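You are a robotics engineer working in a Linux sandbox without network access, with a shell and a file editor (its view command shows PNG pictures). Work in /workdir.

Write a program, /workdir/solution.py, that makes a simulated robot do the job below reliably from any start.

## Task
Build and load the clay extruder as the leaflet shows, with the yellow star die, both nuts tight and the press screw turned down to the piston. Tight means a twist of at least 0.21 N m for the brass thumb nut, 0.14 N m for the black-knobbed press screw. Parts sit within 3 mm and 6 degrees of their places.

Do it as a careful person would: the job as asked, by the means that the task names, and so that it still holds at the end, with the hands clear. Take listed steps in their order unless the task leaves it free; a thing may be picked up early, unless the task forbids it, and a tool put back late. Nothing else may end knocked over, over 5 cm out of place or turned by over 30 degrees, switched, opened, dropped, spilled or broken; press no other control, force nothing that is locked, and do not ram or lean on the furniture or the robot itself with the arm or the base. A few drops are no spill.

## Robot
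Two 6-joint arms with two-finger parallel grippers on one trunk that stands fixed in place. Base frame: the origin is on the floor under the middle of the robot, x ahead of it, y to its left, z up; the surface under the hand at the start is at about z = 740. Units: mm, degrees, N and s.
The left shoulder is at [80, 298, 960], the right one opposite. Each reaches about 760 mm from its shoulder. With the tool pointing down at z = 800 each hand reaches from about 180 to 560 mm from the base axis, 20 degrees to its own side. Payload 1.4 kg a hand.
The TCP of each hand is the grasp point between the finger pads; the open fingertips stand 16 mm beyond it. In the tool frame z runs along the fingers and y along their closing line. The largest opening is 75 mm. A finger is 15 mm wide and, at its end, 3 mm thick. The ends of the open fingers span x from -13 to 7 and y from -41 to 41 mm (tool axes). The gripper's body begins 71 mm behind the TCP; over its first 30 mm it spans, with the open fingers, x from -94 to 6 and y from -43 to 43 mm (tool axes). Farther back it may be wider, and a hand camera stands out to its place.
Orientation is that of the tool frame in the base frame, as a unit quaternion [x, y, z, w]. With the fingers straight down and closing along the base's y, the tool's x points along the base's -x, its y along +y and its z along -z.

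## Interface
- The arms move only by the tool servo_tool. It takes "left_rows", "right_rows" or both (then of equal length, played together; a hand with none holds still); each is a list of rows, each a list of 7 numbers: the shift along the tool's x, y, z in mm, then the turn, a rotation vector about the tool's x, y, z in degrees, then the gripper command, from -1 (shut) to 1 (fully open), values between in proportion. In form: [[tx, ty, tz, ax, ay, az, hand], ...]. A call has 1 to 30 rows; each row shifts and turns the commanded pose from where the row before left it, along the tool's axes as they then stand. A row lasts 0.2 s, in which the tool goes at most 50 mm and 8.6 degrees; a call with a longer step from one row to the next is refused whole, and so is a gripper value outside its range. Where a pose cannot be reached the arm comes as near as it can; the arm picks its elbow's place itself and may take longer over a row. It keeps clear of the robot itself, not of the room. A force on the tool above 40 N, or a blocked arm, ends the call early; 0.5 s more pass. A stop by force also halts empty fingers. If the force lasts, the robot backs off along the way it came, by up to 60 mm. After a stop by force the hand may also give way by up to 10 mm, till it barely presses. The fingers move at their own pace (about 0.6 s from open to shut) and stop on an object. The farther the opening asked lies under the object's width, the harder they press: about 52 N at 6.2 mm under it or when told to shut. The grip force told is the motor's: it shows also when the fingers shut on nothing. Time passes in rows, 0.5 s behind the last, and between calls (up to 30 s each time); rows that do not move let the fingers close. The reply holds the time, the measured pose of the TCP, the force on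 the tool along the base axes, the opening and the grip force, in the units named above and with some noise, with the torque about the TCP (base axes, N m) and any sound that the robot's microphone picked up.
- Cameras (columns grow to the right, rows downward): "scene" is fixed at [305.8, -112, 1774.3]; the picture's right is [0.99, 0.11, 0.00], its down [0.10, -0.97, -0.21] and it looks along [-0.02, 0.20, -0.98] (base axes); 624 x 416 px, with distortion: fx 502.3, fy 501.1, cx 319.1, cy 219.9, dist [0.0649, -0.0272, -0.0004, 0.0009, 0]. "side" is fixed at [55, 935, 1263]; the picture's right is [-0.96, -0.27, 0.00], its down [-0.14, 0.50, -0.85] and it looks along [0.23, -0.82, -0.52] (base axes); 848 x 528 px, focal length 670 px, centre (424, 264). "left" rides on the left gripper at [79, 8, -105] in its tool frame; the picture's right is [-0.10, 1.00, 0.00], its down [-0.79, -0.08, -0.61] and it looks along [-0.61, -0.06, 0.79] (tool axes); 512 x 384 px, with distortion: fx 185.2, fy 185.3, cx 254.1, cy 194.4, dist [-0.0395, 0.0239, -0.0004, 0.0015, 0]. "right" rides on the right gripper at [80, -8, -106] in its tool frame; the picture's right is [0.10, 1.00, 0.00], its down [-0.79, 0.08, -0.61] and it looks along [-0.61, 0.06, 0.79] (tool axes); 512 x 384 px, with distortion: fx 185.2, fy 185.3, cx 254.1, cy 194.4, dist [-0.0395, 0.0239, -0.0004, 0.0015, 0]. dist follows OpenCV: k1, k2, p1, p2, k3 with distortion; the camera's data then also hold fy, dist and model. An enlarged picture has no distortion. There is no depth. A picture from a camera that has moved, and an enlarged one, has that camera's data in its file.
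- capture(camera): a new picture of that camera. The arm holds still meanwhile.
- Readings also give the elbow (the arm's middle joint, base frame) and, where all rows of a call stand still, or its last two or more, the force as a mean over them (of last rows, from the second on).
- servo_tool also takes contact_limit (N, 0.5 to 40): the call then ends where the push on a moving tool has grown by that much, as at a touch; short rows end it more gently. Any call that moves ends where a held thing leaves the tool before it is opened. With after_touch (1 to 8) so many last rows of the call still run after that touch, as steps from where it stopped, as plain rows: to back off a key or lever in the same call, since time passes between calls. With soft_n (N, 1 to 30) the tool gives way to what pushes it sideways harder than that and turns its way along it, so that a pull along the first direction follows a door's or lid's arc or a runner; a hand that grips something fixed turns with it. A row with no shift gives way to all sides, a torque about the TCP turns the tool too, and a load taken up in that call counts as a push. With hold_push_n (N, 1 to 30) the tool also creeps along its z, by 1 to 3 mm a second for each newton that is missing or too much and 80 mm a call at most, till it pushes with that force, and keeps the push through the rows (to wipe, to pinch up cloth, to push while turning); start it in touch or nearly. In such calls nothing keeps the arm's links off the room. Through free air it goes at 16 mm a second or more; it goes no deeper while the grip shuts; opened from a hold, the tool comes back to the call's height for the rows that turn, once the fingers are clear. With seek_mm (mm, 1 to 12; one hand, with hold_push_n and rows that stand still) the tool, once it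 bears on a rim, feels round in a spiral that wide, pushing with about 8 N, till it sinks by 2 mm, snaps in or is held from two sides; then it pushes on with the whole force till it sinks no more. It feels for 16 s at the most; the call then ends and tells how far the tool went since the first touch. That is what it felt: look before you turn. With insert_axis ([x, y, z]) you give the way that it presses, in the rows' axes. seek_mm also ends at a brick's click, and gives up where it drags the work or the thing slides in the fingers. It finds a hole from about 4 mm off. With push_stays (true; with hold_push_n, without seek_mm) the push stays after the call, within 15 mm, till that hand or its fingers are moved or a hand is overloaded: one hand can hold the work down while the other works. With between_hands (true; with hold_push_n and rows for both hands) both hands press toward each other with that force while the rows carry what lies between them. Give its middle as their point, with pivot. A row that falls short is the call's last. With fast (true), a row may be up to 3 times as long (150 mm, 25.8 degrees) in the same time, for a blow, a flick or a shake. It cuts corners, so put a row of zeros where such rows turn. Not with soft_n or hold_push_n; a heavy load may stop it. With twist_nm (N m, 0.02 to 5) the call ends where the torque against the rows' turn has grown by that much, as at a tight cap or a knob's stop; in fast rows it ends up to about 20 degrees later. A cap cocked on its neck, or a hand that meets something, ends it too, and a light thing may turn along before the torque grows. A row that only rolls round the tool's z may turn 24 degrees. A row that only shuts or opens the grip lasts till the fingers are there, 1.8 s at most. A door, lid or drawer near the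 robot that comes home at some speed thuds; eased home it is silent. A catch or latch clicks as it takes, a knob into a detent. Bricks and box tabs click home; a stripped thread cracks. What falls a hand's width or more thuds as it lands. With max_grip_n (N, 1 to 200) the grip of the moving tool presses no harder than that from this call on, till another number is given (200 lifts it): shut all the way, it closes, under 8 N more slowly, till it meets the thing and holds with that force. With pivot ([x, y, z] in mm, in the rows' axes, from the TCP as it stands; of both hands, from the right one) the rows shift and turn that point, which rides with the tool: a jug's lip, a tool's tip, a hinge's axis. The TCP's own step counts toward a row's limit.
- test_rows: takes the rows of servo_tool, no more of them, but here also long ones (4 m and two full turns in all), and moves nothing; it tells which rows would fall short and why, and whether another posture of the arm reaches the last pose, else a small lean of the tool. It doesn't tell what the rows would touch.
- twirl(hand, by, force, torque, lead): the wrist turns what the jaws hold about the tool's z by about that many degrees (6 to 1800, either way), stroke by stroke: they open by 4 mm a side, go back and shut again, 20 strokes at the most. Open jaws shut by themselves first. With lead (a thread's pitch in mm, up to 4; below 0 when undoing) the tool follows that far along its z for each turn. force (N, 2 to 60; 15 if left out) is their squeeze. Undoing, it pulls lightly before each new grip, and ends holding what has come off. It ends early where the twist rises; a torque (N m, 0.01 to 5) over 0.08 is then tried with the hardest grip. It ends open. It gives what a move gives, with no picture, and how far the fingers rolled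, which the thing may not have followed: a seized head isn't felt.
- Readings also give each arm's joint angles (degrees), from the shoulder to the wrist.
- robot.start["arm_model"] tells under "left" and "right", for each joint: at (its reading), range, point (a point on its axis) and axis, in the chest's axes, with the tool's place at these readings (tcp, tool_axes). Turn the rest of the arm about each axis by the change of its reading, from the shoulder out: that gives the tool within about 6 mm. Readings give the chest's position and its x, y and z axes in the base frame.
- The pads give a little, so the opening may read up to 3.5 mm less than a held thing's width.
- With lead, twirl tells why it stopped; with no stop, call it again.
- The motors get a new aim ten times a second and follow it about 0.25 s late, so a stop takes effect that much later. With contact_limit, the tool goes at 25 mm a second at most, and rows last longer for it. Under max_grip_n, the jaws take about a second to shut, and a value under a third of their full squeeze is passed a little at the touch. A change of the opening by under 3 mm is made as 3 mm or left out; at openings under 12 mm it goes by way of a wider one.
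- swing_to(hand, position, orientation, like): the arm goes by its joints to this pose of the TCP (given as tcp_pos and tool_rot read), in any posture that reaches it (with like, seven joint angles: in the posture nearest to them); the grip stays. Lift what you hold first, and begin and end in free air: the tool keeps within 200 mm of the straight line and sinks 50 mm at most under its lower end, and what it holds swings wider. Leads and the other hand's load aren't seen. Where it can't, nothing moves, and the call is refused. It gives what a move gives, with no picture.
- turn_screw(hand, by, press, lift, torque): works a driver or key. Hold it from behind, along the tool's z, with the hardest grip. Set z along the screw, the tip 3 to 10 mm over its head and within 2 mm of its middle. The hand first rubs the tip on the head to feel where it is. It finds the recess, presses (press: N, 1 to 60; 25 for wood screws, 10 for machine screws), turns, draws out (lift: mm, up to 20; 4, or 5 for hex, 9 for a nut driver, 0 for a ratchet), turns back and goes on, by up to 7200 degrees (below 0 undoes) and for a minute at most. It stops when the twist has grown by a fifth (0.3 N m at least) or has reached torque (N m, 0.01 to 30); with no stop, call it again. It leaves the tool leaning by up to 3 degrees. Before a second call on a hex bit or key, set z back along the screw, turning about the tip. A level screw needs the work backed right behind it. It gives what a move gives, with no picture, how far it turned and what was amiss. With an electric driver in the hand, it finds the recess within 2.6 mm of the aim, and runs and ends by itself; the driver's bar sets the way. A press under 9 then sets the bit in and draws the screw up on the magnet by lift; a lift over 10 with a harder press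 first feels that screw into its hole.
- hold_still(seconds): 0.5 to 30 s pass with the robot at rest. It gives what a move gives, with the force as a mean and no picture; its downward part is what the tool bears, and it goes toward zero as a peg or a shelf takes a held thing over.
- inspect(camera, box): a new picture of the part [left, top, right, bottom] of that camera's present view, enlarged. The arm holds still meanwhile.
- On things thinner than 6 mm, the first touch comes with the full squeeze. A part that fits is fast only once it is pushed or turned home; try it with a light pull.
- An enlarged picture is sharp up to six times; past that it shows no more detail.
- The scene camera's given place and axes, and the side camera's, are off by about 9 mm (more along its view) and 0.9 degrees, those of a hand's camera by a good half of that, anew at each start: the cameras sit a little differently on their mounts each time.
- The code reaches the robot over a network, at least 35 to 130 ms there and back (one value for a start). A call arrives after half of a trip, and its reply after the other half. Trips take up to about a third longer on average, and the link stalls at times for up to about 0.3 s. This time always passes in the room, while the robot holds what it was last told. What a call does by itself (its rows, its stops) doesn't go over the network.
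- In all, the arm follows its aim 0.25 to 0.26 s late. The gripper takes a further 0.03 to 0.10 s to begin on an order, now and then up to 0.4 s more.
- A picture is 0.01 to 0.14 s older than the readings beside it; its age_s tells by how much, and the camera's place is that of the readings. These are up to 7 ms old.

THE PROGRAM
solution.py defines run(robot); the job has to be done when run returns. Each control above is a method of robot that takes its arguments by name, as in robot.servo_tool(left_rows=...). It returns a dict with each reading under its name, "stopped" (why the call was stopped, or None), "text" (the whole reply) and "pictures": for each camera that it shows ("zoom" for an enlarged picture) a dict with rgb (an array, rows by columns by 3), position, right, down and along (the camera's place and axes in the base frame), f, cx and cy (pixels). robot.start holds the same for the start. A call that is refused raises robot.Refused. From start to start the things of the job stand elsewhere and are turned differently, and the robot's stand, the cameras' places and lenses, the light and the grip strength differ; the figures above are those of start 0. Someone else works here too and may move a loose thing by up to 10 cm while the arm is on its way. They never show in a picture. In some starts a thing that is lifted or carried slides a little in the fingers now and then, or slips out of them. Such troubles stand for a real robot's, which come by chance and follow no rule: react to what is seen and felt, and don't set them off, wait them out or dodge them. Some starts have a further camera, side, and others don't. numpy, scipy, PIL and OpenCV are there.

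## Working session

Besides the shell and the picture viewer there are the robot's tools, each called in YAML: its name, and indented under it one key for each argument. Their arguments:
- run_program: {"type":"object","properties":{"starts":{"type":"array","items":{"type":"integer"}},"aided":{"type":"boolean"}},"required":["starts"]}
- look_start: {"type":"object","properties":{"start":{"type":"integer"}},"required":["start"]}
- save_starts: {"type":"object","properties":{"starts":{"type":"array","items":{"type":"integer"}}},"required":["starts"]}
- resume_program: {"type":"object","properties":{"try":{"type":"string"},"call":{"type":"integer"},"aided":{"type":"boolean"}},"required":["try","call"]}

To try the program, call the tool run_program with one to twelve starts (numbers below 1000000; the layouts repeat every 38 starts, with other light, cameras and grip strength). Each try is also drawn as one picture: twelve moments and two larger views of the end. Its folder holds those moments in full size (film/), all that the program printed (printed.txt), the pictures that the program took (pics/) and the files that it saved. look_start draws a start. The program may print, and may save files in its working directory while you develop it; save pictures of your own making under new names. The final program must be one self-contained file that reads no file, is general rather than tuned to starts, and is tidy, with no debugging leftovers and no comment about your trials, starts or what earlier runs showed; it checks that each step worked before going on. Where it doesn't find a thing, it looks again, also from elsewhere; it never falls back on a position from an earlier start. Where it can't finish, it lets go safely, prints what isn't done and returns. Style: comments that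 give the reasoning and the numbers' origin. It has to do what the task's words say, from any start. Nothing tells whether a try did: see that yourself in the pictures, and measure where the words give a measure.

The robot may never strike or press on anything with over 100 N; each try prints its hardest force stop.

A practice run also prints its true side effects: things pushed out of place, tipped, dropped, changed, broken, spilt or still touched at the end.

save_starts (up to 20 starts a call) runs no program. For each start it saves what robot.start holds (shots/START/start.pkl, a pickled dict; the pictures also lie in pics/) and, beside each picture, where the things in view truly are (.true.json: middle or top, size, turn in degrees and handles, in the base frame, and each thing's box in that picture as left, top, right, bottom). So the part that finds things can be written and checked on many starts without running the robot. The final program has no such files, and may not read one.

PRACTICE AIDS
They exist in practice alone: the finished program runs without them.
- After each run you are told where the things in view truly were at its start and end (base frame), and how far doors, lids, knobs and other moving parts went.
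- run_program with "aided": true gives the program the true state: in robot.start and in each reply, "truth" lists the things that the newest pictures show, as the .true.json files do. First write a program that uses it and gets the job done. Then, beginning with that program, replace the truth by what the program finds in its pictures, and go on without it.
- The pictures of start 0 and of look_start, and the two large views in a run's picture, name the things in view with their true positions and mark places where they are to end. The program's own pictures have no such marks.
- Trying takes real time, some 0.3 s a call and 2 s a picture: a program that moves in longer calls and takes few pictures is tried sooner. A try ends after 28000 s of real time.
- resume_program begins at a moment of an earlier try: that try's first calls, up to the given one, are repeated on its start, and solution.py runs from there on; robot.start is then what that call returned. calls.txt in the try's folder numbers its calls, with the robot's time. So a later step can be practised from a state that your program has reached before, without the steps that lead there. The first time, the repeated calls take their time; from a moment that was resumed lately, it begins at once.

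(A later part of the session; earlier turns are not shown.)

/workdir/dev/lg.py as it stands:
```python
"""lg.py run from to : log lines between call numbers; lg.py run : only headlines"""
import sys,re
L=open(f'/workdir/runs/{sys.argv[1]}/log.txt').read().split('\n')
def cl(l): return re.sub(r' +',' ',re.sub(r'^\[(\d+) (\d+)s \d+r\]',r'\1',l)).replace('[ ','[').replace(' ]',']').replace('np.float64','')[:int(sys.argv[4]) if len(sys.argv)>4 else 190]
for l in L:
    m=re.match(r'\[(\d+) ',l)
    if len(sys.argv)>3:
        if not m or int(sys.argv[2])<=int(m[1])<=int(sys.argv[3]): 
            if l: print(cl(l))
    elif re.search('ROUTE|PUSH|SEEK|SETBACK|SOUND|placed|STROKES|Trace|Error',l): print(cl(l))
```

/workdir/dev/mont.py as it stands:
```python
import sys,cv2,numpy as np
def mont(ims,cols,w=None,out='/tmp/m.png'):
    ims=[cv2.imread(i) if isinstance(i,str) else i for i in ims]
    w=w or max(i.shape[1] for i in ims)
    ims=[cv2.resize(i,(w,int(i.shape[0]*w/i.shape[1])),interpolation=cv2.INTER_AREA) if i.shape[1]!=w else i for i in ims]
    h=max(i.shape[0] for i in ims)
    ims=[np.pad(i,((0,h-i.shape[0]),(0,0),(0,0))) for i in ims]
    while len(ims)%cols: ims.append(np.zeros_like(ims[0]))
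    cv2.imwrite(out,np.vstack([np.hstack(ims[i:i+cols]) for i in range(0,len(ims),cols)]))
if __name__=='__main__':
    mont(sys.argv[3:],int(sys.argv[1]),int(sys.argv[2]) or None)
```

run_program:
  starts: [20,21,22,23,24,25,26,27,128,120,129,125]

```text
start 20: the program ran to its end; ended at 1784 s after 1056 calls; force stops 0; side effects: none; picture: runs/047_start20/film.png
truly, at the start (base frame, mm): white catch tile middle [326.0, 87.0, 758.0], turned 128.0 degrees; silver die holder middle [372.0, 450.0, 758.0], turned -173.0 degrees; yellow star die middle [438.0, 27.0, 758.0], turned 160.0 degrees; aluminium barrel middle [393.0, 335.0, 782.0], turned -90.0 degrees; terracotta clay slug middle [585.0, 469.0, 759.0], turned -92.0 degrees; black piston middle [337.0, 536.0, 764.0], turned 135.0 degrees; steel spacer tube middle [488.0, 330.0, 789.0], turned -90.0 degrees; steel spacer tube middle [488.0, 400.0, 789.0], turned -90.0 degrees; red yoke middle [373.0, -45.0, 759.0], turned -90.0 degrees; brass thumb nut middle [462.0, -89.0, 759.0], turned -141.0 degrees; brass thumb nut middle [516.0, -103.0, 759.0], turned 24.0 degrees; black-knobbed press screw middle [565.0, 17.0, 755.0], turned 10.0 degrees; yellow t-shirt middle [617.0, -325.0, 775.0], its own corners (two of the hem, then the upper outer ends) [[536.0, -320.0, 742.0], [612.0, -302.0, 741.0], [633.0, -423.0, 741.0], [556.0, -252.0, 743.0]], the middle of its top edge [709.0, -378.0, 742.0], 17% lying open; blue coil die middle [288.0, 175.0, 758.0], turned -90.0 degrees; green strip die middle [288.0, 15.0, 758.0], turned -90.0 degrees
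truly, at the end (base frame, mm): white catch tile middle [433.0, 172.0, 767.0], turned 179.0 degrees; silver die holder middle [432.0, 172.0, 800.0], turned 90.0 degrees; yellow star die middle [432.0, 172.0, 808.0], turned -161.0 degrees; aluminium barrel middle [432.0, 172.0, 836.0], turned -165.0 degrees; terracotta clay slug middle [431.0, 172.0, 835.0], turned 63.0 degrees; black piston middle [432.0, 172.0, 867.0], turned 75.0 degrees; steel spacer tube middle [433.0, 229.0, 843.0], turned -106.0 degrees; steel spacer tube middle [432.0, 114.0, 843.0], turned -141.0 degrees; red yoke middle [433.0, 172.0, 888.0], turned -90.0 degrees; brass thumb nut middle [433.0, 229.0, 898.0], turned -70.0 degrees; brass thumb nut middle [432.0, 115.0, 898.0], turned 31.0 degrees; black-knobbed press screw middle [433.0, 172.0, 915.0], turned -79.0 degrees
Setback with the clay slug: the left arm was stopped: stopped in row 4 (left hand): the held thing left the tool; the commanded pose is now the measured one.
Setback with the press screw: the right arm was stopped: stopped in row 7 (right hand): the held thing left the tool; the commanded pose is now the measured one.

start 21: the program ran to its end; ended at 1730 s after 999 calls; force stops 0; side effects: none; picture: runs/047_start21/film.png
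truly, at the start (base frame, mm): white catch tile middle [363.0, 111.0, 758.0], turned 180.0 degrees; silver die holder middle [453.0, 269.0, 758.0], turned -170.0 degrees; yellow star die middle [388.0, -55.0, 758.0], turned -90.0 degrees; aluminium barrel middle [493.0, 185.0, 782.0], turned -90.0 degrees; terracotta clay slug middle [387.0, 353.0, 772.0], turned -104.0 degrees; black piston middle [498.0, 414.0, 758.0], turned 9.0 degrees; steel spacer tube middle [588.0, 180.0, 789.0], turned -90.0 degrees; steel spacer tube middle [588.0, 250.0, 789.0], turned -90.0 degrees; red yoke middle [480.0, -151.0, 759.0], turned -81.0 degrees; brass thumb nut middle [351.0, -243.0, 759.0], turned 126.0 degrees; brass thumb nut middle [385.0, -355.0, 759.0], turned 174.0 degrees; black-knobbed press screw middle [608.0, -141.0, 767.0], turned -36.0 degrees; blue coil die middle [388.0, 25.0, 758.0], turned -90.0 degrees; green strip die middle [388.0, -135.0, 758.0], turned -90.0 degrees; extruder parts board middle [488.0, 20.0, 761.0], turned -90.0 degrees; red extruder stand middle [533.0, 20.0, 827.0], turned -90.0 degrees
truly, at the end (base frame, mm): white catch tile middle [532.0, 20.0, 767.0], turned 179.0 degrees; silver die holder middle [532.0, 20.0, 800.0], turned 89.0 degrees; yellow star die middle [531.0, 21.0, 808.0], turned -58.0 degrees; aluminium barrel middle [531.0, 21.0, 836.0], turned -75.0 degrees; terracotta clay slug middle [531.0, 21.0, 835.0], turned -144.0 degrees; black piston middle [531.0, 21.0, 867.0], turned -82.0 degrees; steel spacer tube middle [533.0, 77.0, 843.0], turned -103.0 degrees; steel spacer tube middle [531.0, -37.0, 843.0], turned -121.0 degrees; red yoke middle [531.0, 19.0, 888.0], turned -91.0 degrees; brass thumb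 nut middle [533.0, 77.0, 898.0], turned 155.0 degrees; brass thumb nut middle [532.0, -37.0, 898.0], turned -145.0 degrees; black-knobbed press screw middle [531.0, 19.0, 915.0], turned -114.0 degrees

start 22: the program ran to its end; ended at 1692 s after 988 calls; force stops 0; side effects: none; picture: runs/047_start22/film.png
truly, at the start (base frame, mm): white catch tile middle [300.0, 0.0, 758.0], turned 115.0 degrees; silver die holder middle [287.0, 278.0, 758.0], turned 56.0 degrees; yellow star die middle [528.0, 41.0, 758.0], turned 72.0 degrees; aluminium barrel middle [393.0, 235.0, 782.0], turned -90.0 degrees; terracotta clay slug middle [479.0, 384.0, 772.0], turned 24.0 degrees; black piston middle [318.0, 426.0, 764.0], turned 67.0 degrees; steel spacer tube middle [488.0, 230.0, 789.0], turned -90.0 degrees; steel spacer tube middle [488.0, 300.0, 789.0], turned -90.0 degrees; red yoke middle [373.0, -145.0, 759.0], turned -90.0 degrees; brass thumb nut middle [281.0, -226.0, 759.0], turned -107.0 degrees; brass thumb nut middle [348.0, -257.0, 759.0], turned 135.0 degrees; black-knobbed press screw middle [551.0, -67.0, 761.0], turned -61.0 degrees; green strip die middle [288.0, -85.0, 758.0], turned -90.0 degrees; blue coil die middle [288.0, 75.0, 758.0], turned -90.0 degrees; extruder parts board middle [388.0, 70.0, 761.0], turned -90.0 degrees; red extruder stand middle [433.0, 70.0, 827.0], turned -90.0 degrees
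truly, at the end (base frame, mm): white catch tile middle [433.0, 71.0, 767.0], turned 179.0 degrees; silver die holder middle [432.0, 70.0, 800.0], turned -91.0 degrees; yellow star die middle [432.0, 71.0, 808.0], turned 85.0 degrees; aluminium barrel middle [432.0, 71.0, 836.0], turned -152.0 degrees; terracotta clay slug middle [431.0, 71.0, 835.0], turned -16.0 degrees; black piston middle [433.0, 71.0, 867.0], turned 6.0 degrees; steel spacer tube middle [433.0, 127.0, 843.0], turned -98.0 degrees; steel spacer tube middle [432.0, 13.0, 843.0], turned -120.0 degrees; red yoke middle [433.0, 70.0, 888.0], turned -91.0 degrees; brass thumb nut middle [433.0, 127.0, 898.0], turned -53.0 degrees; brass thumb nut middle [432.0, 13.0, 898.0], turned 159.0 degrees; black-knobbed press screw middle [433.0, 70.0, 915.0], turned 64.0 degrees

start 23: the program ran to its end; ended at 859 s after 646 calls; force stops 0; side effects: none; picture: runs/047_start23/film.png
truly, at the start (base frame, mm): white catch tile middle [243.0, 155.0, 758.0], turned -90.0 degrees; silver die holder middle [413.0, 432.0, 758.0], turned 94.0 degrees; yellow star die middle [242.0, -19.0, 758.0], turned -176.0 degrees; aluminium barrel middle [233.0, 240.0, 782.0], turned -157.0 degrees; terracotta clay slug middle [272.0, 380.0, 772.0], turned 135.0 degrees; black piston middle [498.0, 281.0, 760.0], turned -64.0 degrees; steel spacer tube middle [438.0, 230.0, 789.0], turned -90.0 degrees; steel spacer tube middle [438.0, 300.0, 789.0], turned -90.0 degrees; red yoke middle [323.0, -145.0, 759.0], turned -90.0 degrees; brass thumb nut middle [350.0, -249.0, 759.0], turned 166.0 degrees; brass thumb nut middle [223.0, -219.0, 759.0], turned 160.0 degrees; black-knobbed press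 screw middle [479.0, -69.0, 760.0], turned -149.0 degrees; green strip die middle [238.0, -85.0, 758.0], turned -90.0 degrees; blue coil die middle [238.0, 75.0, 758.0], turned -90.0 degrees; extruder parts board middle [338.0, 70.0, 761.0], turned -90.0 degrees; red extruder stand middle [383.0, 70.0, 827.0], turned -90.0 degrees
truly, at the end (base frame, mm): white catch tile middle [383.0, 70.0, 767.0], turned 0.0 degrees; silver die holder middle [382.0, 71.0, 800.0], turned -90.0 degrees; yellow star die middle [381.0, 72.0, 808.0], turned -105.0 degrees; aluminium barrel middle [371.0, 292.0, 782.0], turned -79.0 degrees; terracotta clay slug middle [272.0, 380.0, 772.0], turned 135.0 degrees; black piston middle [499.0, 281.0, 759.0], turned -64.0 degrees; steel spacer tube middle [438.0, 230.0, 789.0], turned -90.0 degrees; steel spacer tube middle [438.0, 300.0, 789.0], turned -90.0 degrees; red yoke middle [323.0, -145.0, 759.0], turned -90.0 degrees; brass thumb nut middle [350.0, -249.0, 759.0], turned 166.0 degrees; brass thumb nut middle [223.0, -219.0, 759.0], turned 160.0 degrees; black-knobbed press screw middle [480.0, -71.0, 760.0], turned -96.0 degrees
Setback with the barrel: something is in the left hand's way.
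Setback with the barrel: something is in the left hand's way.
Setback with the barrel: something is in the left hand's way.
Setback with the barrel: the barrel slid off its seat.
Setback with the barrel: the barrel slid off its seat.
Setback with the barrel: the barrel slid off its seat.
Setback with the barrel: the barrel slid off its seat.
Setback with the barrel: the barrel slid off its seat.
Setback with the barrel: the barrel slid off its seat.
Setback with the barrel: the barrel slid off its seat.
Not done: barrel, clay slug, piston, spacer, spacer, yoke, thumb nut, thumb nut, press screw

start 24: the program ran to its end; ended at 1613 s after 921 calls; force stops 0; side effects: none; picture: runs/047_start24/film.png
truly, at the start (base frame, mm): white catch tile middle [265.0, 199.0, 758.0], turned -9.0 degrees; silver die holder middle [421.0, 484.0, 758.0], turned 122.0 degrees; yellow star die middle [258.0, 58.0, 758.0], turned -16.0 degrees; aluminium barrel middle [393.0, 285.0, 782.0], turned -90.0 degrees; terracotta clay slug middle [580.0, 333.0, 759.0], turned 87.0 degrees; black piston middle [293.0, 476.0, 764.0], turned -46.0 degrees; steel spacer tube middle [488.0, 280.0, 789.0], turned -90.0 degrees; steel spacer tube middle [488.0, 350.0, 789.0], turned -90.0 degrees; red yoke middle [525.0, 69.0, 759.0], turned 99.0 degrees; brass thumb nut middle [384.0, -148.0, 759.0], turned -150.0 degrees; brass thumb nut middle [283.0, -140.0, 759.0], turned 66.0 degrees; black-knobbed press screw middle [404.0, -83.0, 767.0], turned -177.0 degrees; green strip die middle [288.0, -35.0, 758.0], turned -90.0 degrees; blue coil die middle [288.0, 125.0, 758.0], turned -90.0 degrees; extruder parts board middle [388.0, 120.0, 761.0], turned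 -90.0 degrees; red extruder stand middle [433.0, 120.0, 827.0], turned -90.0 degrees
truly, at the end (base frame, mm): white catch tile middle [434.0, 120.0, 767.0], turned 90.0 degrees; silver die holder middle [433.0, 121.0, 800.0], turned 90.0 degrees; yellow star die middle [433.0, 123.0, 808.0], turned 45.0 degrees; aluminium barrel middle [433.0, 122.0, 836.0], turned -166.0 degrees; terracotta clay slug middle [432.0, 121.0, 835.0], turned 128.0 degrees; black piston middle [433.0, 122.0, 867.0], turned -107.0 degrees; steel spacer tube middle [434.0, 178.0, 843.0], turned -106.0 degrees; steel spacer tube middle [433.0, 64.0, 843.0], turned -121.0 degrees; red yoke middle [432.0, 121.0, 888.0], turned 90.0 degrees; brass thumb nut middle [433.0, 178.0, 898.0], turned -110.0 degrees; brass thumb nut middle [433.0, 64.0, 898.0], turned 76.0 degrees; black-knobbed press screw middle [432.0, 121.0, 915.0], turned -117.0 degrees

start 25: the program ran to its end; ended at 1796 s after 1080 calls; force stops 0; side effects: none; picture: runs/047_start25/film.png
truly, at the start (base frame, mm): white catch tile middle [374.0, 157.0, 758.0], turned -3.0 degrees; silver die holder middle [348.0, 290.0, 758.0], turned -90.0 degrees; yellow star die middle [309.0, -20.0, 758.0], turned -92.0 degrees; aluminium barrel middle [481.0, 244.0, 782.0], turned -163.0 degrees; terracotta clay slug middle [351.0, 399.0, 772.0], turned -10.0 degrees; black piston middle [482.0, 355.0, 764.0], turned 17.0 degrees; steel spacer tube middle [538.0, 230.0, 789.0], turned -90.0 degrees; steel spacer tube middle [538.0, 300.0, 789.0], turned -90.0 degrees; red yoke middle [423.0, -145.0, 759.0], turned -90.0 degrees; brass thumb nut middle [307.0, -186.0, 759.0], turned 156.0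 degrees; brass thumb nut middle [486.0, -217.0, 759.0], turned 148.0 degrees; black-knobbed press screw middle [585.0, 21.0, 760.0], turned 176.0 degrees; green strip die middle [338.0, -85.0, 758.0], turned -90.0 degrees; blue coil die middle [338.0, 75.0, 758.0], turned -90.0 degrees; extruder parts board middle [438.0, 70.0, 761.0], turned -90.0 degrees; red extruder stand middle [483.0, 70.0, 827.0], turned -90.0 degrees
truly, at the end (base frame, mm): white catch tile middle [483.0, 70.0, 767.0], turned 0.0 degrees; silver die holder middle [482.0, 70.0, 800.0], turned -90.0 degrees; yellow star die middle [483.0, 70.0, 808.0], turned -33.0 degrees; aluminium barrel middle [483.0, 70.0, 836.0], turned 152.0 degrees; terracotta clay slug middle [484.0, 70.0, 835.0], turned -50.0 degrees; black piston middle [483.0, 69.0, 867.0], turned -14.0 degrees; steel spacer tube middle [483.0, 127.0, 843.0], turned -99.0 degrees; steel spacer tube middle [482.0, 12.0, 843.0], turned -121.0 degrees; red yoke middle [483.0, 70.0, 888.0], turned -90.0 degrees; brass thumb nut middle [482.0, 13.0, 898.0], turned -180.0 degrees; brass thumb nut middle [483.0, 127.0, 898.0], turned 174.0 degrees; black-knobbed press screw middle [328.0, 274.0, 767.0], turned -169.0 degrees
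Setback with the press screw: the press screw is not where it was.
Setback with the press screw: the press screw is not where it was.
Setback with the press screw: the press screw is not where it was.
Setback with the press screw: the fingers missed the press screw.
Setback with the press screw: the fingers missed the press screw.
Setback with the press screw: the press screw is not where it was.
Setback with the press screw: the press screw is not where it was.
Setback with the press screw: the fingers missed the press screw.
Setback with the press screw: the press screw is not where it was.
Setback with the press screw: the fingers missed the press screw.
Not done: press screw

start 26: the program ran to its end; ended at 2035 s after 1308 calls; force stops 0; side effects: none; picture: runs/047_start26/film.png
truly, at the start (base frame, mm): white catch tile middle [317.0, 134.0, 758.0], turned 77.0 degrees; silver die holder middle [496.0, 391.0, 758.0], turned -176.0 degrees; yellow star die middle [425.0, -155.0, 758.0], turned 66.0 degrees; aluminium barrel middle [443.0, 185.0, 782.0], turned -90.0 degrees; terracotta clay slug middle [322.0, 288.0, 772.0], turned 63.0 degrees; black piston middle [587.0, 312.0, 764.0], turned -106.0 degrees; steel spacer tube middle [538.0, 180.0, 789.0], turned -90.0 degrees; steel spacer tube middle [538.0, 250.0, 789.0], turned -90.0 degrees; red yoke middle [576.0, 17.0, 759.0], turned -80.0 degrees; brass thumb nut middle [600.0, -226.0, 750.0], turned -35.0 degrees; brass thumb nut middle [443.0, -288.0, 759.0], turned 3.0 degrees; black-knobbed press screw middle [493.0, -143.0, 767.0], turned -132.0 degrees; green strip die middle [338.0, -135.0, 758.0], turned -90.0 degrees; yellow t-shirt middle [667.0, -475.0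, 775.0], its own corners (two of the hem, then the upper outer ends) [[587.0, -470.0, 742.0], [662.0, -452.0, 741.0], [684.0, -573.0, 741.0], [606.0, -402.0, 743.0]], the middle of its top edge [759.0, -527.0, 742.0], 17% lying open
truly, at the end (base frame, mm): white catch tile middle [481.0, 19.0, 767.0], turned 89.0 degrees; silver die holder middle [480.0, 19.0, 800.0], turned 89.0 degrees; yellow star die middle [481.0, 20.0, 808.0], turned 46.0 degrees; aluminium barrel middle [481.0, 20.0, 836.0], turned -141.0 degrees; terracotta clay slug middle [481.0, 21.0, 835.0], turned 62.0 degrees; black piston middle [482.0, 20.0, 867.0], turned -141.0 degrees; steel spacer tube middle [482.0, 76.0, 843.0], turned -101.0 degrees; steel spacer tube middle [479.0, -38.0, 843.0], turned -135.0 degrees; red yoke middle [480.0, 19.0, 888.0], turned -92.0 degrees; brass thumb nut middle [482.0, 76.0, 898.0], turned 1.0 degrees; brass thumb nut middle [479.0, -38.0, 898.0], turned 25.0 degrees; black-knobbed press screw middle [480.0, 19.0, 915.0], turned -87.0 degrees
Setback with the white tile: the fingers missed the white tile.
Setback with the thumb nut: the thumb nut does not get tight.
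Setback with the thumb nut: the thumb nut does not get tight.
Setback with the press screw: the right arm was stopped: stopped in row 4 (right hand): the held thing left the tool; the commanded pose is now the measured one.

start 27: the program ran to its end; ended at 1792 s after 1023 calls; force stops 0; side effects: none; picture: runs/047_start27/film.png
truly, at the start (base frame, mm): white catch tile middle [343.0, 105.0, 758.0], turned -90.0 degrees; silver die holder middle [508.0, 419.0, 756.0], turned -94.0 degrees; yellow star die middle [587.0, 62.0, 758.0], turned -171.0 degrees; aluminium barrel middle [443.0, 185.0, 782.0], turned -90.0 degrees; terracotta clay slug middle [433.0, 434.0, 760.0], turned 2.0 degrees; black piston middle [601.0, 287.0, 759.0], turned -101.0 degrees; steel spacer tube middle [538.0, 180.0, 789.0], turned -90.0 degrees; steel spacer tube middle [538.0, 250.0, 789.0], turned -90.0 degrees; red yoke middle [423.0, -195.0, 759.0], turned -90.0 degrees; brass thumb nut middle [579.0, -250.0, 759.0], turned 123.0 degrees; brass thumb nut middle [332.0, -230.0, 759.0], turned 98.0 degrees; black-knobbed press screw middle [582.0, -108.0, 760.0], turned 171.0 degrees; green strip die middle [338.0, -135.0, 758.0], turned -90.0 degrees; blue coil die middle [338.0, 25.0, 758.0], turned -90.0 degrees; extruder parts board middle [438.0, 20.0, 761.0], turned -90.0 degrees; red extruder stand middle [483.0, 20.0, 827.0], turned -90.0 degrees
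truly, at the end (base frame, mm): white catch tile middle [483.0, 20.0, 767.0], turned -91.0 degrees; silver die holder middle [483.0, 20.0, 800.0], turned 89.0 degrees; yellow star die middle [482.0, 20.0, 808.0], turned -137.0 degrees; aluminium barrel middle [482.0, 20.0, 836.0], turned -154.0 degrees; terracotta clay slug middle [481.0, 20.0, 835.0], turned -33.0 degrees; black piston middle [482.0, 19.0, 867.0], turned -132.0 degrees; steel spacer tube middle [484.0, 76.0, 843.0], turned -101.0 degrees; steel spacer tube middle [482.0, -38.0, 843.0], turned -121.0 degrees; red yoke middle [483.0, 19.0, 888.0], turned -91.0 degrees; brass thumb nut middle [484.0, 76.0, 898.0], turned 150.0 degrees; brass thumb nut middle [482.0, -38.0, 898.0], turned 102.0 degrees; black-knobbed press screw middle [483.0, 19.0, 915.0], turned 162.0 degrees

start 128: the program ran to its end; ended at 1909 s after 1075 calls; force stops 0; side effects: none; picture: runs/047_start128/film.png
truly, at the start (base frame, mm): white catch tile middle [407.0, 223.0, 758.0], turned -37.0 degrees; silver die holder middle [396.0, 386.0, 758.0], turned 105.0 degrees; yellow star die middle [424.0, 34.0, 758.0], turned -144.0 degrees; aluminium barrel middle [493.0, 285.0, 782.0], turned -90.0 degrees; terracotta clay slug middle [486.0, 546.0, 759.0], turned -175.0 degrees; black piston middle [664.0, 388.0, 752.0], turned -65.0 degrees; steel spacer tube middle [588.0, 280.0, 789.0], turned -90.0 degrees; steel spacer tube middle [588.0, 350.0, 789.0], turned -90.0 degrees; red yoke middle [473.0, -95.0, 759.0], turned -90.0 degrees; brass thumb nut middle [556.0, -156.0, 759.0], turned 55.0 degrees; brass thumb nut middle [421.0, -175.0, 759.0], turned 5.0 degrees; black-knobbed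 press screw middle [689.0, -95.0, 755.0], turned -100.0 degrees; blue coil die middle [388.0, 125.0, 758.0], turned -90.0 degrees; extruder parts board middle [488.0, 120.0, 761.0], turned -90.0 degrees; red extruder stand middle [533.0, 120.0, 827.0], turned -90.0 degrees; green strip die middle [388.0, -35.0, 758.0], turned -90.0 degrees
truly, at the end (base frame, mm): white catch tile middle [532.0, 121.0, 767.0], turned -1.0 degrees; silver die holder middle [531.0, 121.0, 800.0], turned 89.0 degrees; yellow star die middle [530.0, 121.0, 808.0], turned -115.0 degrees; aluminium barrel middle [530.0, 121.0, 836.0], turned -92.0 degrees; terracotta clay slug middle [530.0, 120.0, 835.0], turned -140.0 degrees; black piston middle [530.0, 120.0, 867.0], turned -96.0 degrees; steel spacer tube middle [533.0, 177.0, 843.0], turned -106.0 degrees; steel spacer tube middle [531.0, 63.0, 843.0], turned -120.0 degrees; red yoke middle [531.0, 121.0, 888.0], turned -91.0 degrees; brass thumb nut middle [533.0, 177.0, 898.0], turned 32.0 degrees; brass thumb nut middle [530.0, 63.0, 898.0], turned 28.0 degrees; black-knobbed press screw middle [531.0, 121.0, 915.0], turned 152.0 degrees
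Setback with the press screw: the fingers missed the press screw.
Setback with the press screw: the press screw does not catch its thread.

start 120: the program ran to its end; ended at 1773 s after 1041 calls; force stops 0; side effects: none; picture: runs/047_start120/film.png
truly, at the start (base frame, mm): white catch tile middle [393.0, 155.0, 758.0], turned -90.0 degrees; silver die holder middle [398.0, 290.0, 758.0], turned -90.0 degrees; yellow star die middle [364.0, -161.0, 758.0], turned 172.0 degrees; aluminium barrel middle [509.0, 237.0, 782.0], turned 134.0 degrees; terracotta clay slug middle [470.0, 486.0, 760.0], turned -173.0 degrees; black piston middle [418.0, 407.0, 764.0], turned -117.0 degrees; steel spacer tube middle [588.0, 230.0, 789.0], turned -90.0 degrees; steel spacer tube middle [588.0, 300.0, 789.0], turned -90.0 degrees; red yoke middle [493.0, -121.0, 759.0], turned -89.0 degrees; brass thumb nut middle [397.0, -255.0, 759.0], turned -17.0 degrees; brass thumb nut middle [551.0, -189.0, 759.0], turned 10.0 degrees; black-knobbed press screw middle [570.0, -80.0, 767.0], turned -25.0 degrees; green strip die middle [388.0, -85.0, 758.0], turned -90.0 degrees; blue coil die middle [388.0, 75.0, 758.0], turned -90.0 degrees; extruder parts board middle [488.0, 70.0, 761.0], turned -90.0 degrees; red extruder stand middle [533.0, 70.0, 827.0], turned -90.0 degrees
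truly, at the end (base frame, mm): white catch tile middle [532.0, 70.0, 767.0], turned -90.0 degrees; silver die holder middle [531.0, 70.0, 800.0], turned -90.0 degrees; yellow star die middle [531.0, 69.0, 808.0], turned -130.0 degrees; aluminium barrel middle [531.0, 69.0, 836.0], turned 149.0 degrees; terracotta clay slug middle [530.0, 70.0, 835.0], turned 116.0 degrees; black piston middle [531.0, 69.0, 867.0], turned -162.0 degrees; steel spacer tube middle [532.0, 126.0, 843.0], turned -105.0 degrees; steel spacer tube middle [531.0, 13.0, 843.0], turned -123.0 degrees; red yoke middle [531.0, 70.0, 888.0], turned 90.0 degrees; brass thumb nut middle [531.0, 13.0, 898.0], turned -6.0 degrees; brass thumb nut middle [532.0, 127.0, 898.0], turned -23.0 degrees; black-knobbed press screw middle [531.0, 70.0, 915.0], turned -78.0 degrees

start 129: the program ran to its end; ended at 1460 s after 1032 calls; force stops 0; side effects: none; picture: runs/047_start129/film.png
truly, at the start (base frame, mm): white catch tile middle [260.0, 88.0, 758.0], turned -89.0 degrees; silver die holder middle [275.0, 349.0, 758.0], turned -76.0 degrees; yellow star die middle [337.0, -61.0, 758.0], turned -62.0 degrees; aluminium barrel middle [355.0, 194.0, 782.0], turned -157.0 degrees; terracotta clay slug middle [377.0, 446.0, 760.0], turned -79.0 degrees; black piston middle [395.0, 377.0, 764.0], turned -130.0 degrees; steel spacer tube middle [488.0, 180.0, 789.0], turned -90.0 degrees; steel spacer tube middle [488.0, 250.0, 789.0], turned -90.0 degrees; red yoke middle [373.0, -195.0, 759.0], turned -90.0 degrees; brass thumb nut middle [312.0, -295.0, 759.0], turned 157.0 degrees; brass thumb nut middle [553.0, -234.0, 754.0], turned 96.0 degrees; black-knobbed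 press screw middle [472.0, -106.0, 767.0], turned 138.0 degrees; green strip die middle [288.0, -135.0, 758.0], turned -90.0 degrees; blue coil die middle [288.0, 25.0, 758.0], turned -90.0 degrees; extruder parts board middle [388.0, 20.0, 761.0], turned -90.0 degrees; red extruder stand middle [433.0, 20.0, 827.0], turned -90.0 degrees
truly, at the end (base frame, mm): white catch tile middle [431.0, 21.0, 767.0], turned 0.0 degrees; silver die holder middle [431.0, 22.0, 800.0], turned -90.0 degrees; yellow star die middle [431.0, 22.0, 808.0], turned 1.0 degrees; aluminium barrel middle [431.0, 23.0, 836.0], turned 157.0 degrees; terracotta clay slug middle [430.0, 22.0, 835.0], turned -140.0 degrees; black piston middle [431.0, 23.0, 867.0], turned -175.0 degrees; steel spacer tube middle [432.0, 78.0, 843.0], turned -99.0 degrees; steel spacer tube middle [432.0, -36.0, 843.0], turned -135.0 degrees; red yoke middle [432.0, 20.0, 888.0], turned -90.0 degrees; brass thumb nut middle [432.0, -36.0, 898.0], turned 138.0 degrees; brass thumb nut middle [432.0, 78.0, 898.0], turned -11.0 degrees; black-knobbed press screw middle [432.0, 20.0, 925.0], turned 106.0 degrees
Setback with the yellow star die: the yellow star die is not where it was.
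Setback with the press screw: a pose is out of reach.
Setback with the press screw: a pose is out of reach.
Setback with the press screw: a pose is out of reach.
Setback with the press screw: a pose is out of reach.
Setback with the press screw: a pose is out of reach.
Setback with the press screw: a pose is out of reach.
Setback with the press screw: a pose is out of reach.
Setback with the press screw: a pose is out of reach.
Setback with the press screw: a pose is out of reach.
Setback with the press screw: a pose is out of reach.
Not done: press screw

start 125: the program ran to its end; ended at 1715 s after 991 calls; force stops 0; side effects: none; picture: runs/047_start125/film.png
truly, at the start (base frame, mm): white catch tile middle [376.0, 158.0, 758.0], turned 167.0 degrees; silver die holder middle [417.0, 456.0, 757.0], turned 9.0 degrees; yellow star die middle [531.0, -73.0, 758.0], turned 25.0 degrees; aluminium barrel middle [443.0, 235.0, 782.0], turned -90.0 degrees; terracotta clay slug middle [400.0, 323.0, 772.0], turned -169.0 degrees; black piston middle [555.0, 373.0, 764.0], turned 84.0 degrees; steel spacer tube middle [538.0, 230.0, 789.0], turned -90.0 degrees; steel spacer tube middle [538.0, 300.0, 789.0], turned -90.0 degrees; red yoke middle [423.0, -145.0, 759.0], turned -90.0 degrees; brass thumb nut middle [345.0, -289.0, 759.0], turned -121.0 degrees; brass thumb nut middle [516.0, -207.0, 759.0], turned 144.0 degrees; black-knobbed press screw middle [572.0, 129.0, 767.0], turned -122.0 degrees; green strip die middle [338.0, -85.0, 758.0], turned -90.0 degrees; blue coil die middle [338.0, 75.0, 758.0], turned -90.0 degrees; extruder parts board middle [438.0, 70.0, 761.0], turned -90.0 degrees; red extruder stand middle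 [483.0, 70.0, 827.0], turned -90.0 degrees
truly, at the end (base frame, mm): white catch tile middle [482.0, 70.0, 767.0], turned 180.0 degrees; silver die holder middle [482.0, 70.0, 800.0], turned -90.0 degrees; yellow star die middle [481.0, 69.0, 808.0], turned -50.0 degrees; aluminium barrel middle [481.0, 69.0, 836.0], turned -136.0 degrees; terracotta clay slug middle [480.0, 70.0, 835.0], turned 178.0 degrees; black piston middle [481.0, 69.0, 867.0], turned 53.0 degrees; steel spacer tube middle [483.0, 126.0, 843.0], turned -97.0 degrees; steel spacer tube middle [481.0, 12.0, 843.0], turned -136.0 degrees; red yoke middle [483.0, 70.0, 888.0], turned -91.0 degrees; brass thumb nut middle [482.0, 12.0, 898.0], turned -137.0 degrees; brass thumb nut middle [483.0, 126.0, 898.0], turned 169.0 degrees; black-knobbed press screw middle [483.0, 70.0, 915.0], turned -26.0 degrees
Setback with the clay slug: the clay slug is not where it was.
Setback with the press screw: the left arm was stopped: stopped in row 8 (left hand): the held thing left the tool; the commanded pose is now the measured one.
```

```bash
cd /workdir; python3 dev/lg.py 047_start23 | grep -v change | cut -c1-170 | tail -32; n=$(grep -a "ROUTE barrel" runs/047_start23/log.txt | head -1 | sed 's/^\[\([0-9]*\).*/\1/'); python3 dev/lg.py 047_start23 $n $((n+22)) 260 | grep -v "change\|drift"
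```

```text
66 ROUTE white tile left 4.59 50 [-1.31 0. 20.89 0. -7.5 0.] [-1.31 0. 30.89] True
99 placed white tile 52.8 0.65 168.0 [-0.4 0.26 0.67 -0.09 0.13 -0.19]
105 ROUTE die holder left 6.68 58 [-33.31 0. 18.59 0. -7.5 0.] [0.69 33.52 60.57] True
140 placed die holder 62.9 0.66 386.8 [-0.56 0.34 -0.19 0.17 -0.29 179.93]
145 ROUTE yellow star die left 3.98 46 [-1.31 0. 22.59 0. -7.5 0.] [0.34 0.59 72.65] True
201 placed yellow star die 49.2 0.65 174.4 [-0.85 -0.09 1.25 -0.17 1.11 -0.01]
206 ROUTE barrel left 0.46 55 [-1.31 0. 51.39 0. -7.5 0.] [0.19 0.58 104.79] True
209 SETBACK something is in the left hand's way
221 ROUTE barrel left 0.51 55 [-1.31 0. 51.39 0. -7.5 0.] [0.19 0.58 104.79] True
222 SETBACK something is in the left hand's way
234 ROUTE barrel left 0.52 55 [-1.31 0. 51.39 0. -7.5 0.] [0.19 0.58 104.79] True
235 SETBACK something is in the left hand's way
247 ROUTE barrel left 0.67 55 [-1.31 0. 51.39 0. -7.5 0.] [0.19 0.58 104.79] True
301 SETBACK the barrel slid off its seat
326 ROUTE barrel left 0.81 55 [-3.83 0. 51.92 0. -22.5 0.] [-2.21 3.04 105.99] True
377 SETBACK the barrel slid off its seat
410 SETBACK the barrel slid off its seat
436 ROUTE barrel left 0.92 55 [-2.59 0. 51.8 0. -15. 0.] [0.27 2.37 105.86] True
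438 ROUTE barrel left 0.92 55 [-2.59 0. 51.8 0. -15. 0.] [0.27 2.37 105.86] True
487 SETBACK the barrel slid off its seat
522 SETBACK the barrel slid off its seat
548 ROUTE barrel left 1.3 55 [1.31 0. 51.39 0. 7.5 0.] [-0.05 1.16 105.47] True
550 ROUTE barrel left 1.3 55 [1.31 0. 51.39 0. 7.5 0.] [-0.05 1.16 105.47] True
599 SETBACK the barrel slid off its seat
631 SETBACK the barrel slid off its seat
206 ROUTE barrel left 0.46 55 [-1.31 0. 51.39 0. -7.5 0.] [0.19 0.58 104.79] True
207 TEXT left hand out of reach, approached as far as the arm can: row 17 (row 17: the arm would meet the robot's body; short by 6.0 mm and 1.0 degrees)
208 measure barrel 0.69 192.6 [1.66 2.46 -0.18] 0.23
209 TEXT left hand out of reach, approached as far as the arm can: row 2 (row 2: the arm would meet the robot's body; short by 7.0 mm and 1.0 degrees)
209 BLOCKED goal [-17.92 -5.49 54.67 -55.2 -0.56 2.63] q [-15.9 -9.21 52.48 -50.52 -1.19 2.4] command [-18.79 -4.27 55.09 -56.1 0.05 3.48] lag [-1.23 -0.17 -1.01 -1.41 -0.09 0.07 -0.43 1.77 0.79 0.59 0.84 1.15]
209 SETBACK something is in the left hand's way
221 scene stand 0.62 1720.8 [-0.17 -0.51 -0.01 -0.03 -0.06 0.14]
221 SURVEY [('yoke', array([-60., -216., 0.]), 0), ('barrel', array([-149., 172., -0.]), 0), ('spacer', array([55., 230., 0.]), 0), ('spacer', array([55., 160., -0.]), 0), ('clay slug', array([-111., 310., 0.]), 0), ('thumb nut', array([-33., -320., 0.]), 0), 
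221 ROUTE barrel left 0.51 55 [-1.31 0. 51.39 0. -7.5 0.] [0.19 0.58 104.79] True
222 BLOCKED goal [-21. -8.21 52.84 -50.13 -3.97 -24.42] q [-19.02 -12.36 50.6 -46.32 -5.1 -24.41] command [-22.37 -8.52 53.78 -51.7 -3.92 -23.91] lag [-1.93 0.23 -0.31 -2.11 0.61 0.51 -1.13 1.37 1.49 -0.11 1.54 1.27]
222 SETBACK something is in the left hand's way
```

View /workdir/runs/047_start23/film.png

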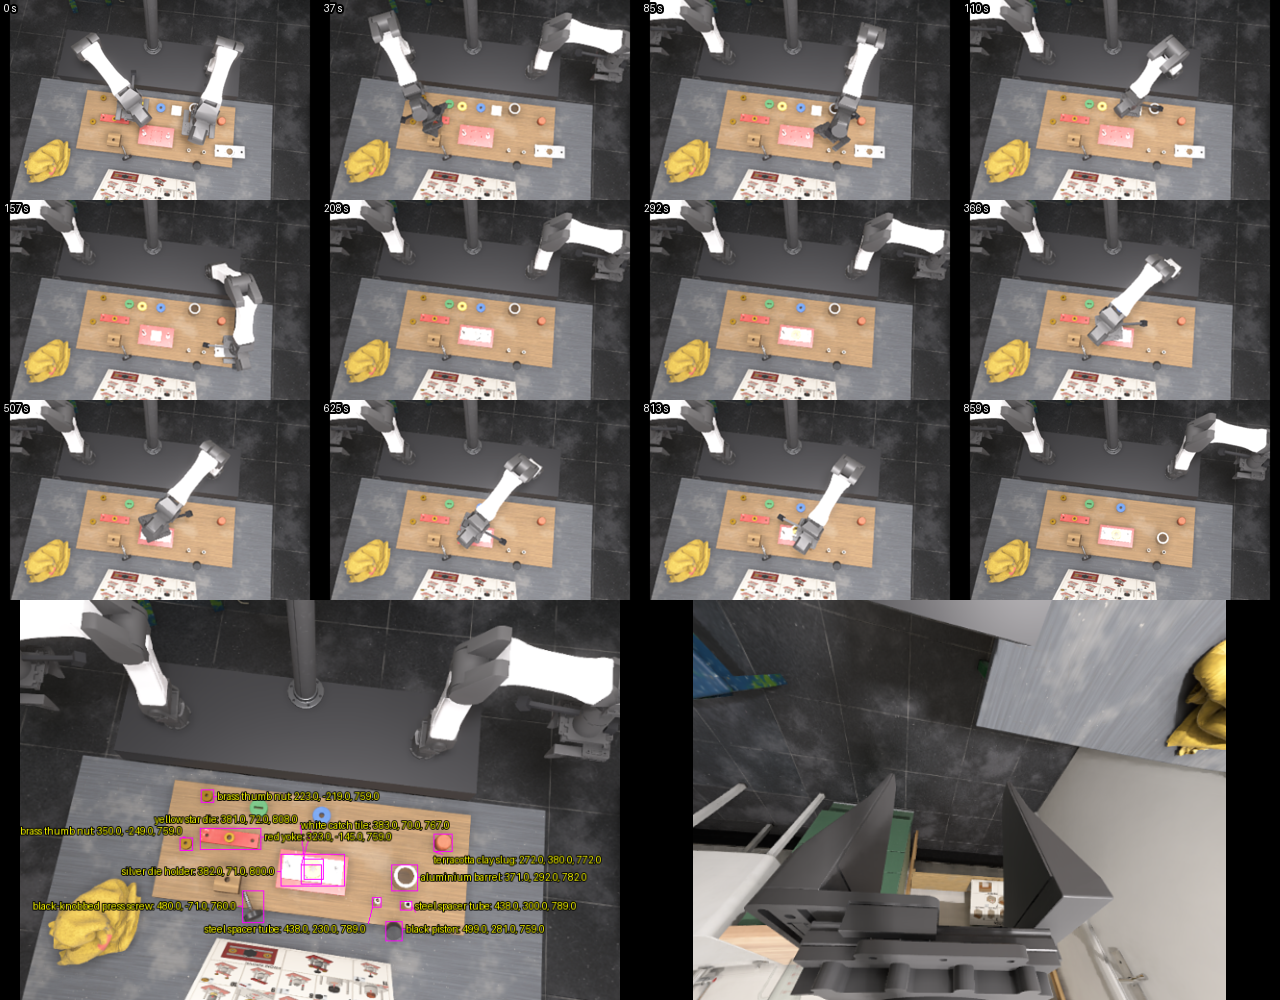

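```bash
cd /workdir && python3 dev/lg.py 047_start23 247 303 190 | grep -v "change\|drift" | cut -c1-190; grep -a -h "TEXT.*reach\|TEXT.*meet" runs/04[067]_*/log.txt | sed 's/^[^]]*] *//; s/[0-9.]\+/N/g' | sort | uniq -c | sort -rn | head; grep -a -c "would meet" runs/04[067]_*/log.txt | grep -v ":0"
```

```text
247 scene stand 0.62 1720.8 [-0.17 -0.51 -0.01 -0.03 -0.06 0.14]
247 SURVEY [('yoke', array([-60., -216., 0.]), 0), ('barrel', array([-149., 172., -0.]), 0), ('spacer', array([55., 230., 0.]), 0), ('spacer', array([55., 160., -0.]), 0), ('clay slug', arra
247 ROUTE barrel left 0.67 55 [-1.31 0. 51.39 0. -7.5 0.] [0.19 0.58 104.79] True
249 measure barrel 0.7 194.0 [-1.89 1.02 0.37] 0.58
257 settled 6 [5.07 -2.88 -6.84 -0.12 -0.04 -0.71]
266 settled 6 [4.72 -1.57 -9.14 -0.16 0.01 -0.26]
267 gripped 55 53.8 [-2.68 3.23 9.52 0.13 -0.13 0.25]
271 hand 53.8 0.63 0.63 [-1.29 0.06 -0.1 -0.11 -0.12 0.02] choice 0 [0.63, 0.63] foot [-1.42 0.18 -0.1]
273 stand 0.7 481.8 [1.01 6.23 -0.33 0.16 0.29 0.55]
273 seat [1.3 6.2 -0.25 0.16 0.27 0.63] off [0.14 -0.07]
279 settled 6 [0.7 -1.26 -6.91 -0.02 0.09 -0.21]
284 hand 53.8 0.63 0.63 [-1.19 0.08 -0.13 0.01 -0.15 -0.] choice 0 [0.63, 0.63] foot [0.07 -0.1 -0.03]
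286 stand 0.68 441.9 [2.18 5.52 0.48 0.07 0.23 0.69]
286 seat [2.34 5.41 0.48 0.07 0.23 0.7] off [-0.08 -0.22]
292 settled 6 [2.3 -0.92 -6.91 -0.1 0.15 -0.19]
293 press [0. 0. -6.5] [0 0 0] foot [-5.77 1.17 0.13] turn [-0.28 -0.2 -0.2] [-0.2 0.7 -0.3]
294 press [2.5 -0.7 -1.] [0.3 0. -2.5] foot [-1.3 0.92 0.18] turn [-0.12 -0.12 -0.2] [-2.8 3.3 -2.2]
295 press [2.5 -0.55 -1.] [0.45 0. -2.5] foot [0.99 0.34 1.07] turn [-0.07 -0.09 -0.26] [0.4 -0.1 -1.1]
296 press [2.5 -0.2 -1.] [0.95 0. -2.5] foot [4.88 1.33 1.12] turn [0.25 0.57 -0.05] [1.2 -0.6 -0.8]
297 press [-3.12 0.54 -1.] [-0.87 0. -2.5] foot [-12.78 1.84 0.1] turn [-0.62 -0.98 -0.] [2.9 -2.8 -1.6]
298 press [3.75 0.23 -1.] [0.81 0. -2.5] foot [3.57 1.26 0.87] turn [0.09 0.17 -0.08] [-2.5 1.5 -1.6]
299 press [-4. -2.09 -1.] [-0.78 0. -2.5] foot [-12.11 -0.56 1.25] turn [-0.65 -0.92 -0.32] [1.6 -1.5 -1.4]
300 press [4. -1. -1.] [0.76 0. -2.5] foot [6.46 -0.47 2.12] turn [0.31 0.49 -0.19] [-1.5 1.8 -1.5]
301 press [-4. 2.95 -1.] [-0.74 0. -2.5] foot [-13.35 5.7 2.57] turn [-0.64 -0.98 -0.55] [2.8 -2.2 -1.5]
301 SETBACK the barrel slid off its seat
      2 TEXT left hand out of reach, approached as far as the arm can: row N (row N: the arm would meet the robot's body; short by N mm and N degrees)
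      1 TEXT left hand out of reach, approached as far as the arm can: row N (row N: joint N at its end (N is at the shoulder); short by N mm and N degrees)
runs/047_start23/log.txt:2
```

```bash
cd /workdir && python3 dev/lg.py 047_start129 | grep -v change | cut -c1-150 | sed -n '/ROUTE press/,$p' | head -14; n=$(grep -a "pose is out" runs/047_start129/log.txt | head -1 | sed 's/^\[\([0-9]*\).*/\1/'); python3 dev/lg.py 047_start129 $((n-8)) $((n+1)) 200 | grep -v "change\|drift"; echo ------; python3 dev/lg.py 047_start25 | grep -v change | cut -c1-170 | sed -n '/ROUTE press/,$p' | head -32;  grep -a "measure press\|askew\|gripped" runs/047_start25/log.txt | sed -n '/press/,$p' | cut -c1-120 | head -30
```

```text
874 ROUTE press screw right 3.9 11.0 [-9.66 0. 30.9 -0. -105. -0.] [-114.94 150.02 22.02] False
896 ROUTE press screw left 2.1 44.0 [-5. 0. 73.75 0. -30. 0.] [-3.48 1.08 211.46] True
931 placed press screw 55.5 0.61 306.6 [-0.06 0.06 -0.69 0.22 0.21 -44.01]
932 STROKES left 1.48 [-3.83 0. 73.92 0. -22.5 0.] 30
932 SETBACK a pose is out of reach
944 STROKES left 1.48 [-3.83 0. 73.92 0. -22.5 0.] 30
944 SETBACK a pose is out of reach
955 STROKES left 1.48 [-3.83 0. 73.92 0. -22.5 0.] 30
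955 SETBACK a pose is out of reach
966 STROKES left 1.48 [-3.83 0. 73.92 0. -22.5 0.] 30
966 SETBACK a pose is out of reach
977 STROKES left 1.48 [-3.83 0. 73.92 0. -22.5 0.] 30
977 SETBACK a pose is out of reach
988 STROKES left 1.48 [-3.83 0. 73.92 0. -22.5 0.] 30
925 pull [-0. -0. 135.95] [0.46 -0.87 135.96] -0.16
931 stand 0.66 455.2 [-1.96 0.95 0.52 0.18 0.18 -0.6]
931 placed press screw 55.5 0.61 306.6 [-0.06 0.06 -0.69 0.22 0.21 -44.01]
932 STROKES left 1.48 [-3.83 0. 73.92 0. -22.5 0.] 30
932 SETBACK a pose is out of reach
------
805 ROUTE press screw right 8.94 14.3 [0. 29.2 64.85 -90. -0. 0.] [-135.63 160.66 52.82] False
831 ROUTE press screw left 1.86 44.0 [-6.09 0. 73.29 0. -37.5 0.] [-6.76 1.06 211.38] True
835 SETBACK the press screw is not where it was
854 ROUTE press screw right 2.8 44.0 [-6.09 0. 73.29 0. -37.5 0.] [-3.97 -5.81 211.38] True
858 SETBACK the press screw is not where it was
877 ROUTE press screw left 3.59 44.0 [-7.93 0. 71.57 0. -52.5 0.] [-8.55 1.55 209.66] True
879 SETBACK the press screw is not where it was
898 ROUTE press screw left 0.85 44.0 [-3.83 0. 73.92 0. -22.5 0.] [-4.58 0.46 212.] True
900 ROUTE press screw right 1.57 11.0 [-8.66 0. 35.49 -0. -120. -0.] [-144.98 151.81 22.05] False
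904 ROUTE press screw right 2.94 11.0 [8.66 0. 35.49 0. 120. 0.] [-160.04 -305.61 22.33] False
914 SETBACK the fingers missed the press screw
929 ROUTE press screw left 2.15 11.0 [8.66 0. 35.49 0. 120. 0.] [-159.96 305.61 22.33] False
939 SETBACK the fingers missed the press screw
954 ROUTE press screw right 5.92 11.0 [-7.93 0. 27.4 -0. -127.5 -0.] [-151.97 147.98 19.39] False
958 ROUTE press screw left 0.85 44.0 [-3.83 0. 73.92 0. -22.5 0.] [-4.58 0.46 212.] True
961 SETBACK the press screw is not where it was
980 ROUTE press screw right 4.25 44.0 [-8.66 0. 70.49 0. -60. 0.] [-5.28 -8.03 208.58] True
986 ROUTE press screw left 3.85 11.0 [8.66 0. 35.49 0. 120. 0.] [-159.96 305.61 22.33] False
990 ROUTE press screw left 10.91 44.0 [-8.66 0. 70.49 0. -60. 0.] [-9.25 1.74 208.58] True
992 SETBACK the press screw is not where it was
1011 ROUTE press screw right 4.26 44.0 [-8.66 0. 70.49 0. -60. 0.] [-5.28 -8.03 208.58] True
1021 SETBACK the fingers missed the press screw
1036 ROUTE press screw right 8.26 44.0 [-8.66 0. 70.49 0. -60. 0.] [-5.28 -8.03 208.58] True
1040 ROUTE press screw right 3.52 11.0 [-8.66 0. 28.49 -0. -120. -0.] [-149.73 147.05 20.1] False
1042 SETBACK the press screw is not where it was
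1061 ROUTE press screw right 3.44 44.0 [-7.93 0. 71.57 0. -52.5 0.] [-4.91 -7.4 209.67] True
1067 ROUTE press screw right 5.83 11.0 [-7.93 0. 27.4 -0. -127.5 -0.] [-151.97 147.98 19.39] False
1076 SETBACK the fingers missed the press screw
[807 1337s 2505r]   measure press screw 0.48 144.2 [ 0.14 -0.07  0.65] 85.56
[807 1337s 2508r]   askew 0.46 171.9 [ 0.33 -1.27  1.21] 85.69
[816 1350s 2518r]   gripped 14.3 15.8 [-0.48 -1.12 -0.58  0.08 -0.16 -0.11]
[835 1391s 2573r]   measure press screw 0.21 161.2 [ -1.21   9.36 -22.69] 178.94
[835 1391s 2575r]   askew 0.35 142.1 [  4.27  22.41 -19.68] 171.14
[858 1422s 2607r]   measure press screw 0.18 148.5 [ -8.83  -7.97 -17.04] 179.45
[858 1422s 2609r]   askew 0.25 154.2 [-14.87   5.95  -1.7 ] 169.2
[879 1447s 2638r]   measure press screw 0.23 165.2 [ 5.17 -7.83 -5.64] 163.32
[879 1447s 2640r]   askew 0.28 154.4 [ 1.09 12.13  3.03] 73.55
[900 1472s 2668r]   measure press screw 0.08 126.7 [-2.34 11.11 -0.01] 0.03
[900 1472s 2670r]   askew 0.41 155.5 [-23.46  17.65 -43.83] 149.08
[903 1491s 2690r]   measure press screw 0.28 147.3 [  5.55 -11.7  -13.78] 179.04
[903 1491s 2692r]   askew 0.3 151.8 [ 5.15 -8.94 -0.06] 176.27
[906 1505s 2708r]   measure press screw 0.3 163.9 [-2.75 -2.22  0.66] 179.11
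[906 1505s 2710r]   askew 0.29 156.1 [21.77  4.76 26.38] 102.47
[913 1516s 2718r]   gripped 11.0 0.0 [ 1.03  0.52  0.66 -0.1   0.03  0.04]
[932 1541s 2748r]   measure press screw 0.26 150.1 [-1.32  8.42 -0.25] 179.73
[932 1541s 2750r]   askew 0.27 140.7 [23.87  4.78 28.47] 88.99
[938 1551s 2758r]   gripped 11.0 0.0 [-0.27 -0.08  1.27  0.18 -0.52 -0.03]
[958 1575s 2785r]   measure press screw 0.2 60.2 [  5.92 -20.12  57.54] 0.35
[958 1575s 2787r]   askew 0.3 139.4 [ 5.78 -8.19 16.84] 166.84
[961 1589s 2800r]   measure press screw 0.09 132.5 [ 3.65 10.55 -0.3 ] 0.73
[961 1589s 2802r]   askew 0.34 154.9 [-15.35  14.6  -33.67] 141.2
[984 1624s 2840r]   measure press screw 0.23 161.8 [ 4.26  8.18 -7.66] 161.32
[984 1624s 2842r]   askew 0.17 66.6 [11.28 12.08 51.14] 3.84
[990 1648s 2867r]   measure press screw 0.37 141.8 [-6.54  3.29  7.07] 91.53
[990 1648s 2869r]   askew 0.29 156.3 [ 0.28  0.59 55.36] 17.94
[992 1658s 2879r]   measure press screw 0.24 134.3 [18.65  3.22 -0.53] 96.74
[992 1658s 2880r]   askew 0.17 150.6 [ 5.65 12.6  -0.98] 85.02
[1015 1692s 2916r]   measure press screw 0.23 156.4 [ 1.64 12.78  0.93] 72.17
```

```bash
cd /workdir && grep -a "SURVEY\|  hand\|scene stand" runs/047_start25/log.txt | sed -n '/^\[8[12]/,$p' | cut -c1-170 | head -12; f=runs/047_start25/fits; g(){ ls $f/$1_*screw.jpg | head -1; }; python3 dev/mont.py 4 320 $(g 0807) $(ls $f/082[0-9]_*screw.jpg | head -1) $(g 0835) $(g 0858) $(g 0879) $(g 0900) $(g 0906) $(g 0990)
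```

```text
[821 1364s 2539r]   hand 15.5 0.26 0.31 [ 3.97  0.35  4.96 -0.06 -8.51 -1.26] choice 1 [0.26, 0.31, 0.3] foot [1.17 0.42 4.6 ]
[823 1367s 2543r]   hand 15.5 0.26 0.31 [ 2.57  0.49  5.21 -0.02 -6.46 -1.96] choice 2 [0.26, 0.29, 0.31] foot [1.58 0.54 5.07]
[847 1398s 2585r]   scene stand 0.82 1460.1 [-1.32 -0.18 -0.04 -0.03 -0.17 -0.3 ]
[847 1398s 2586r] SURVEY [] 4
[854 1409s 2597r] SURVEY [('press screw', array([-185., -142.,    4.]), 72)] 4
[870 1430s 2620r]   scene stand 0.82 1455.1 [-1.32 -0.18 -0.04 -0.03 -0.17 -0.3 ]
[870 1430s 2621r] SURVEY [] 4
[877 1441s 2632r] SURVEY [('press screw', array([-271., -111.,   -8.]), 74)] 4
[891 1456s 2652r]   scene stand 0.82 1455.1 [-1.32 -0.18 -0.04 -0.03 -0.17 -0.3 ]
[891 1456s 2653r] SURVEY [] 4
[898 1467s 2664r] SURVEY [('press screw', array([-127., -163.,   -0.]), 0)] 4
[929 1527s 2732r]   scene stand 0.82 1455.1 [-1.32 -0.19 -0.04 -0.03 -0.17 -0.3 ]
```

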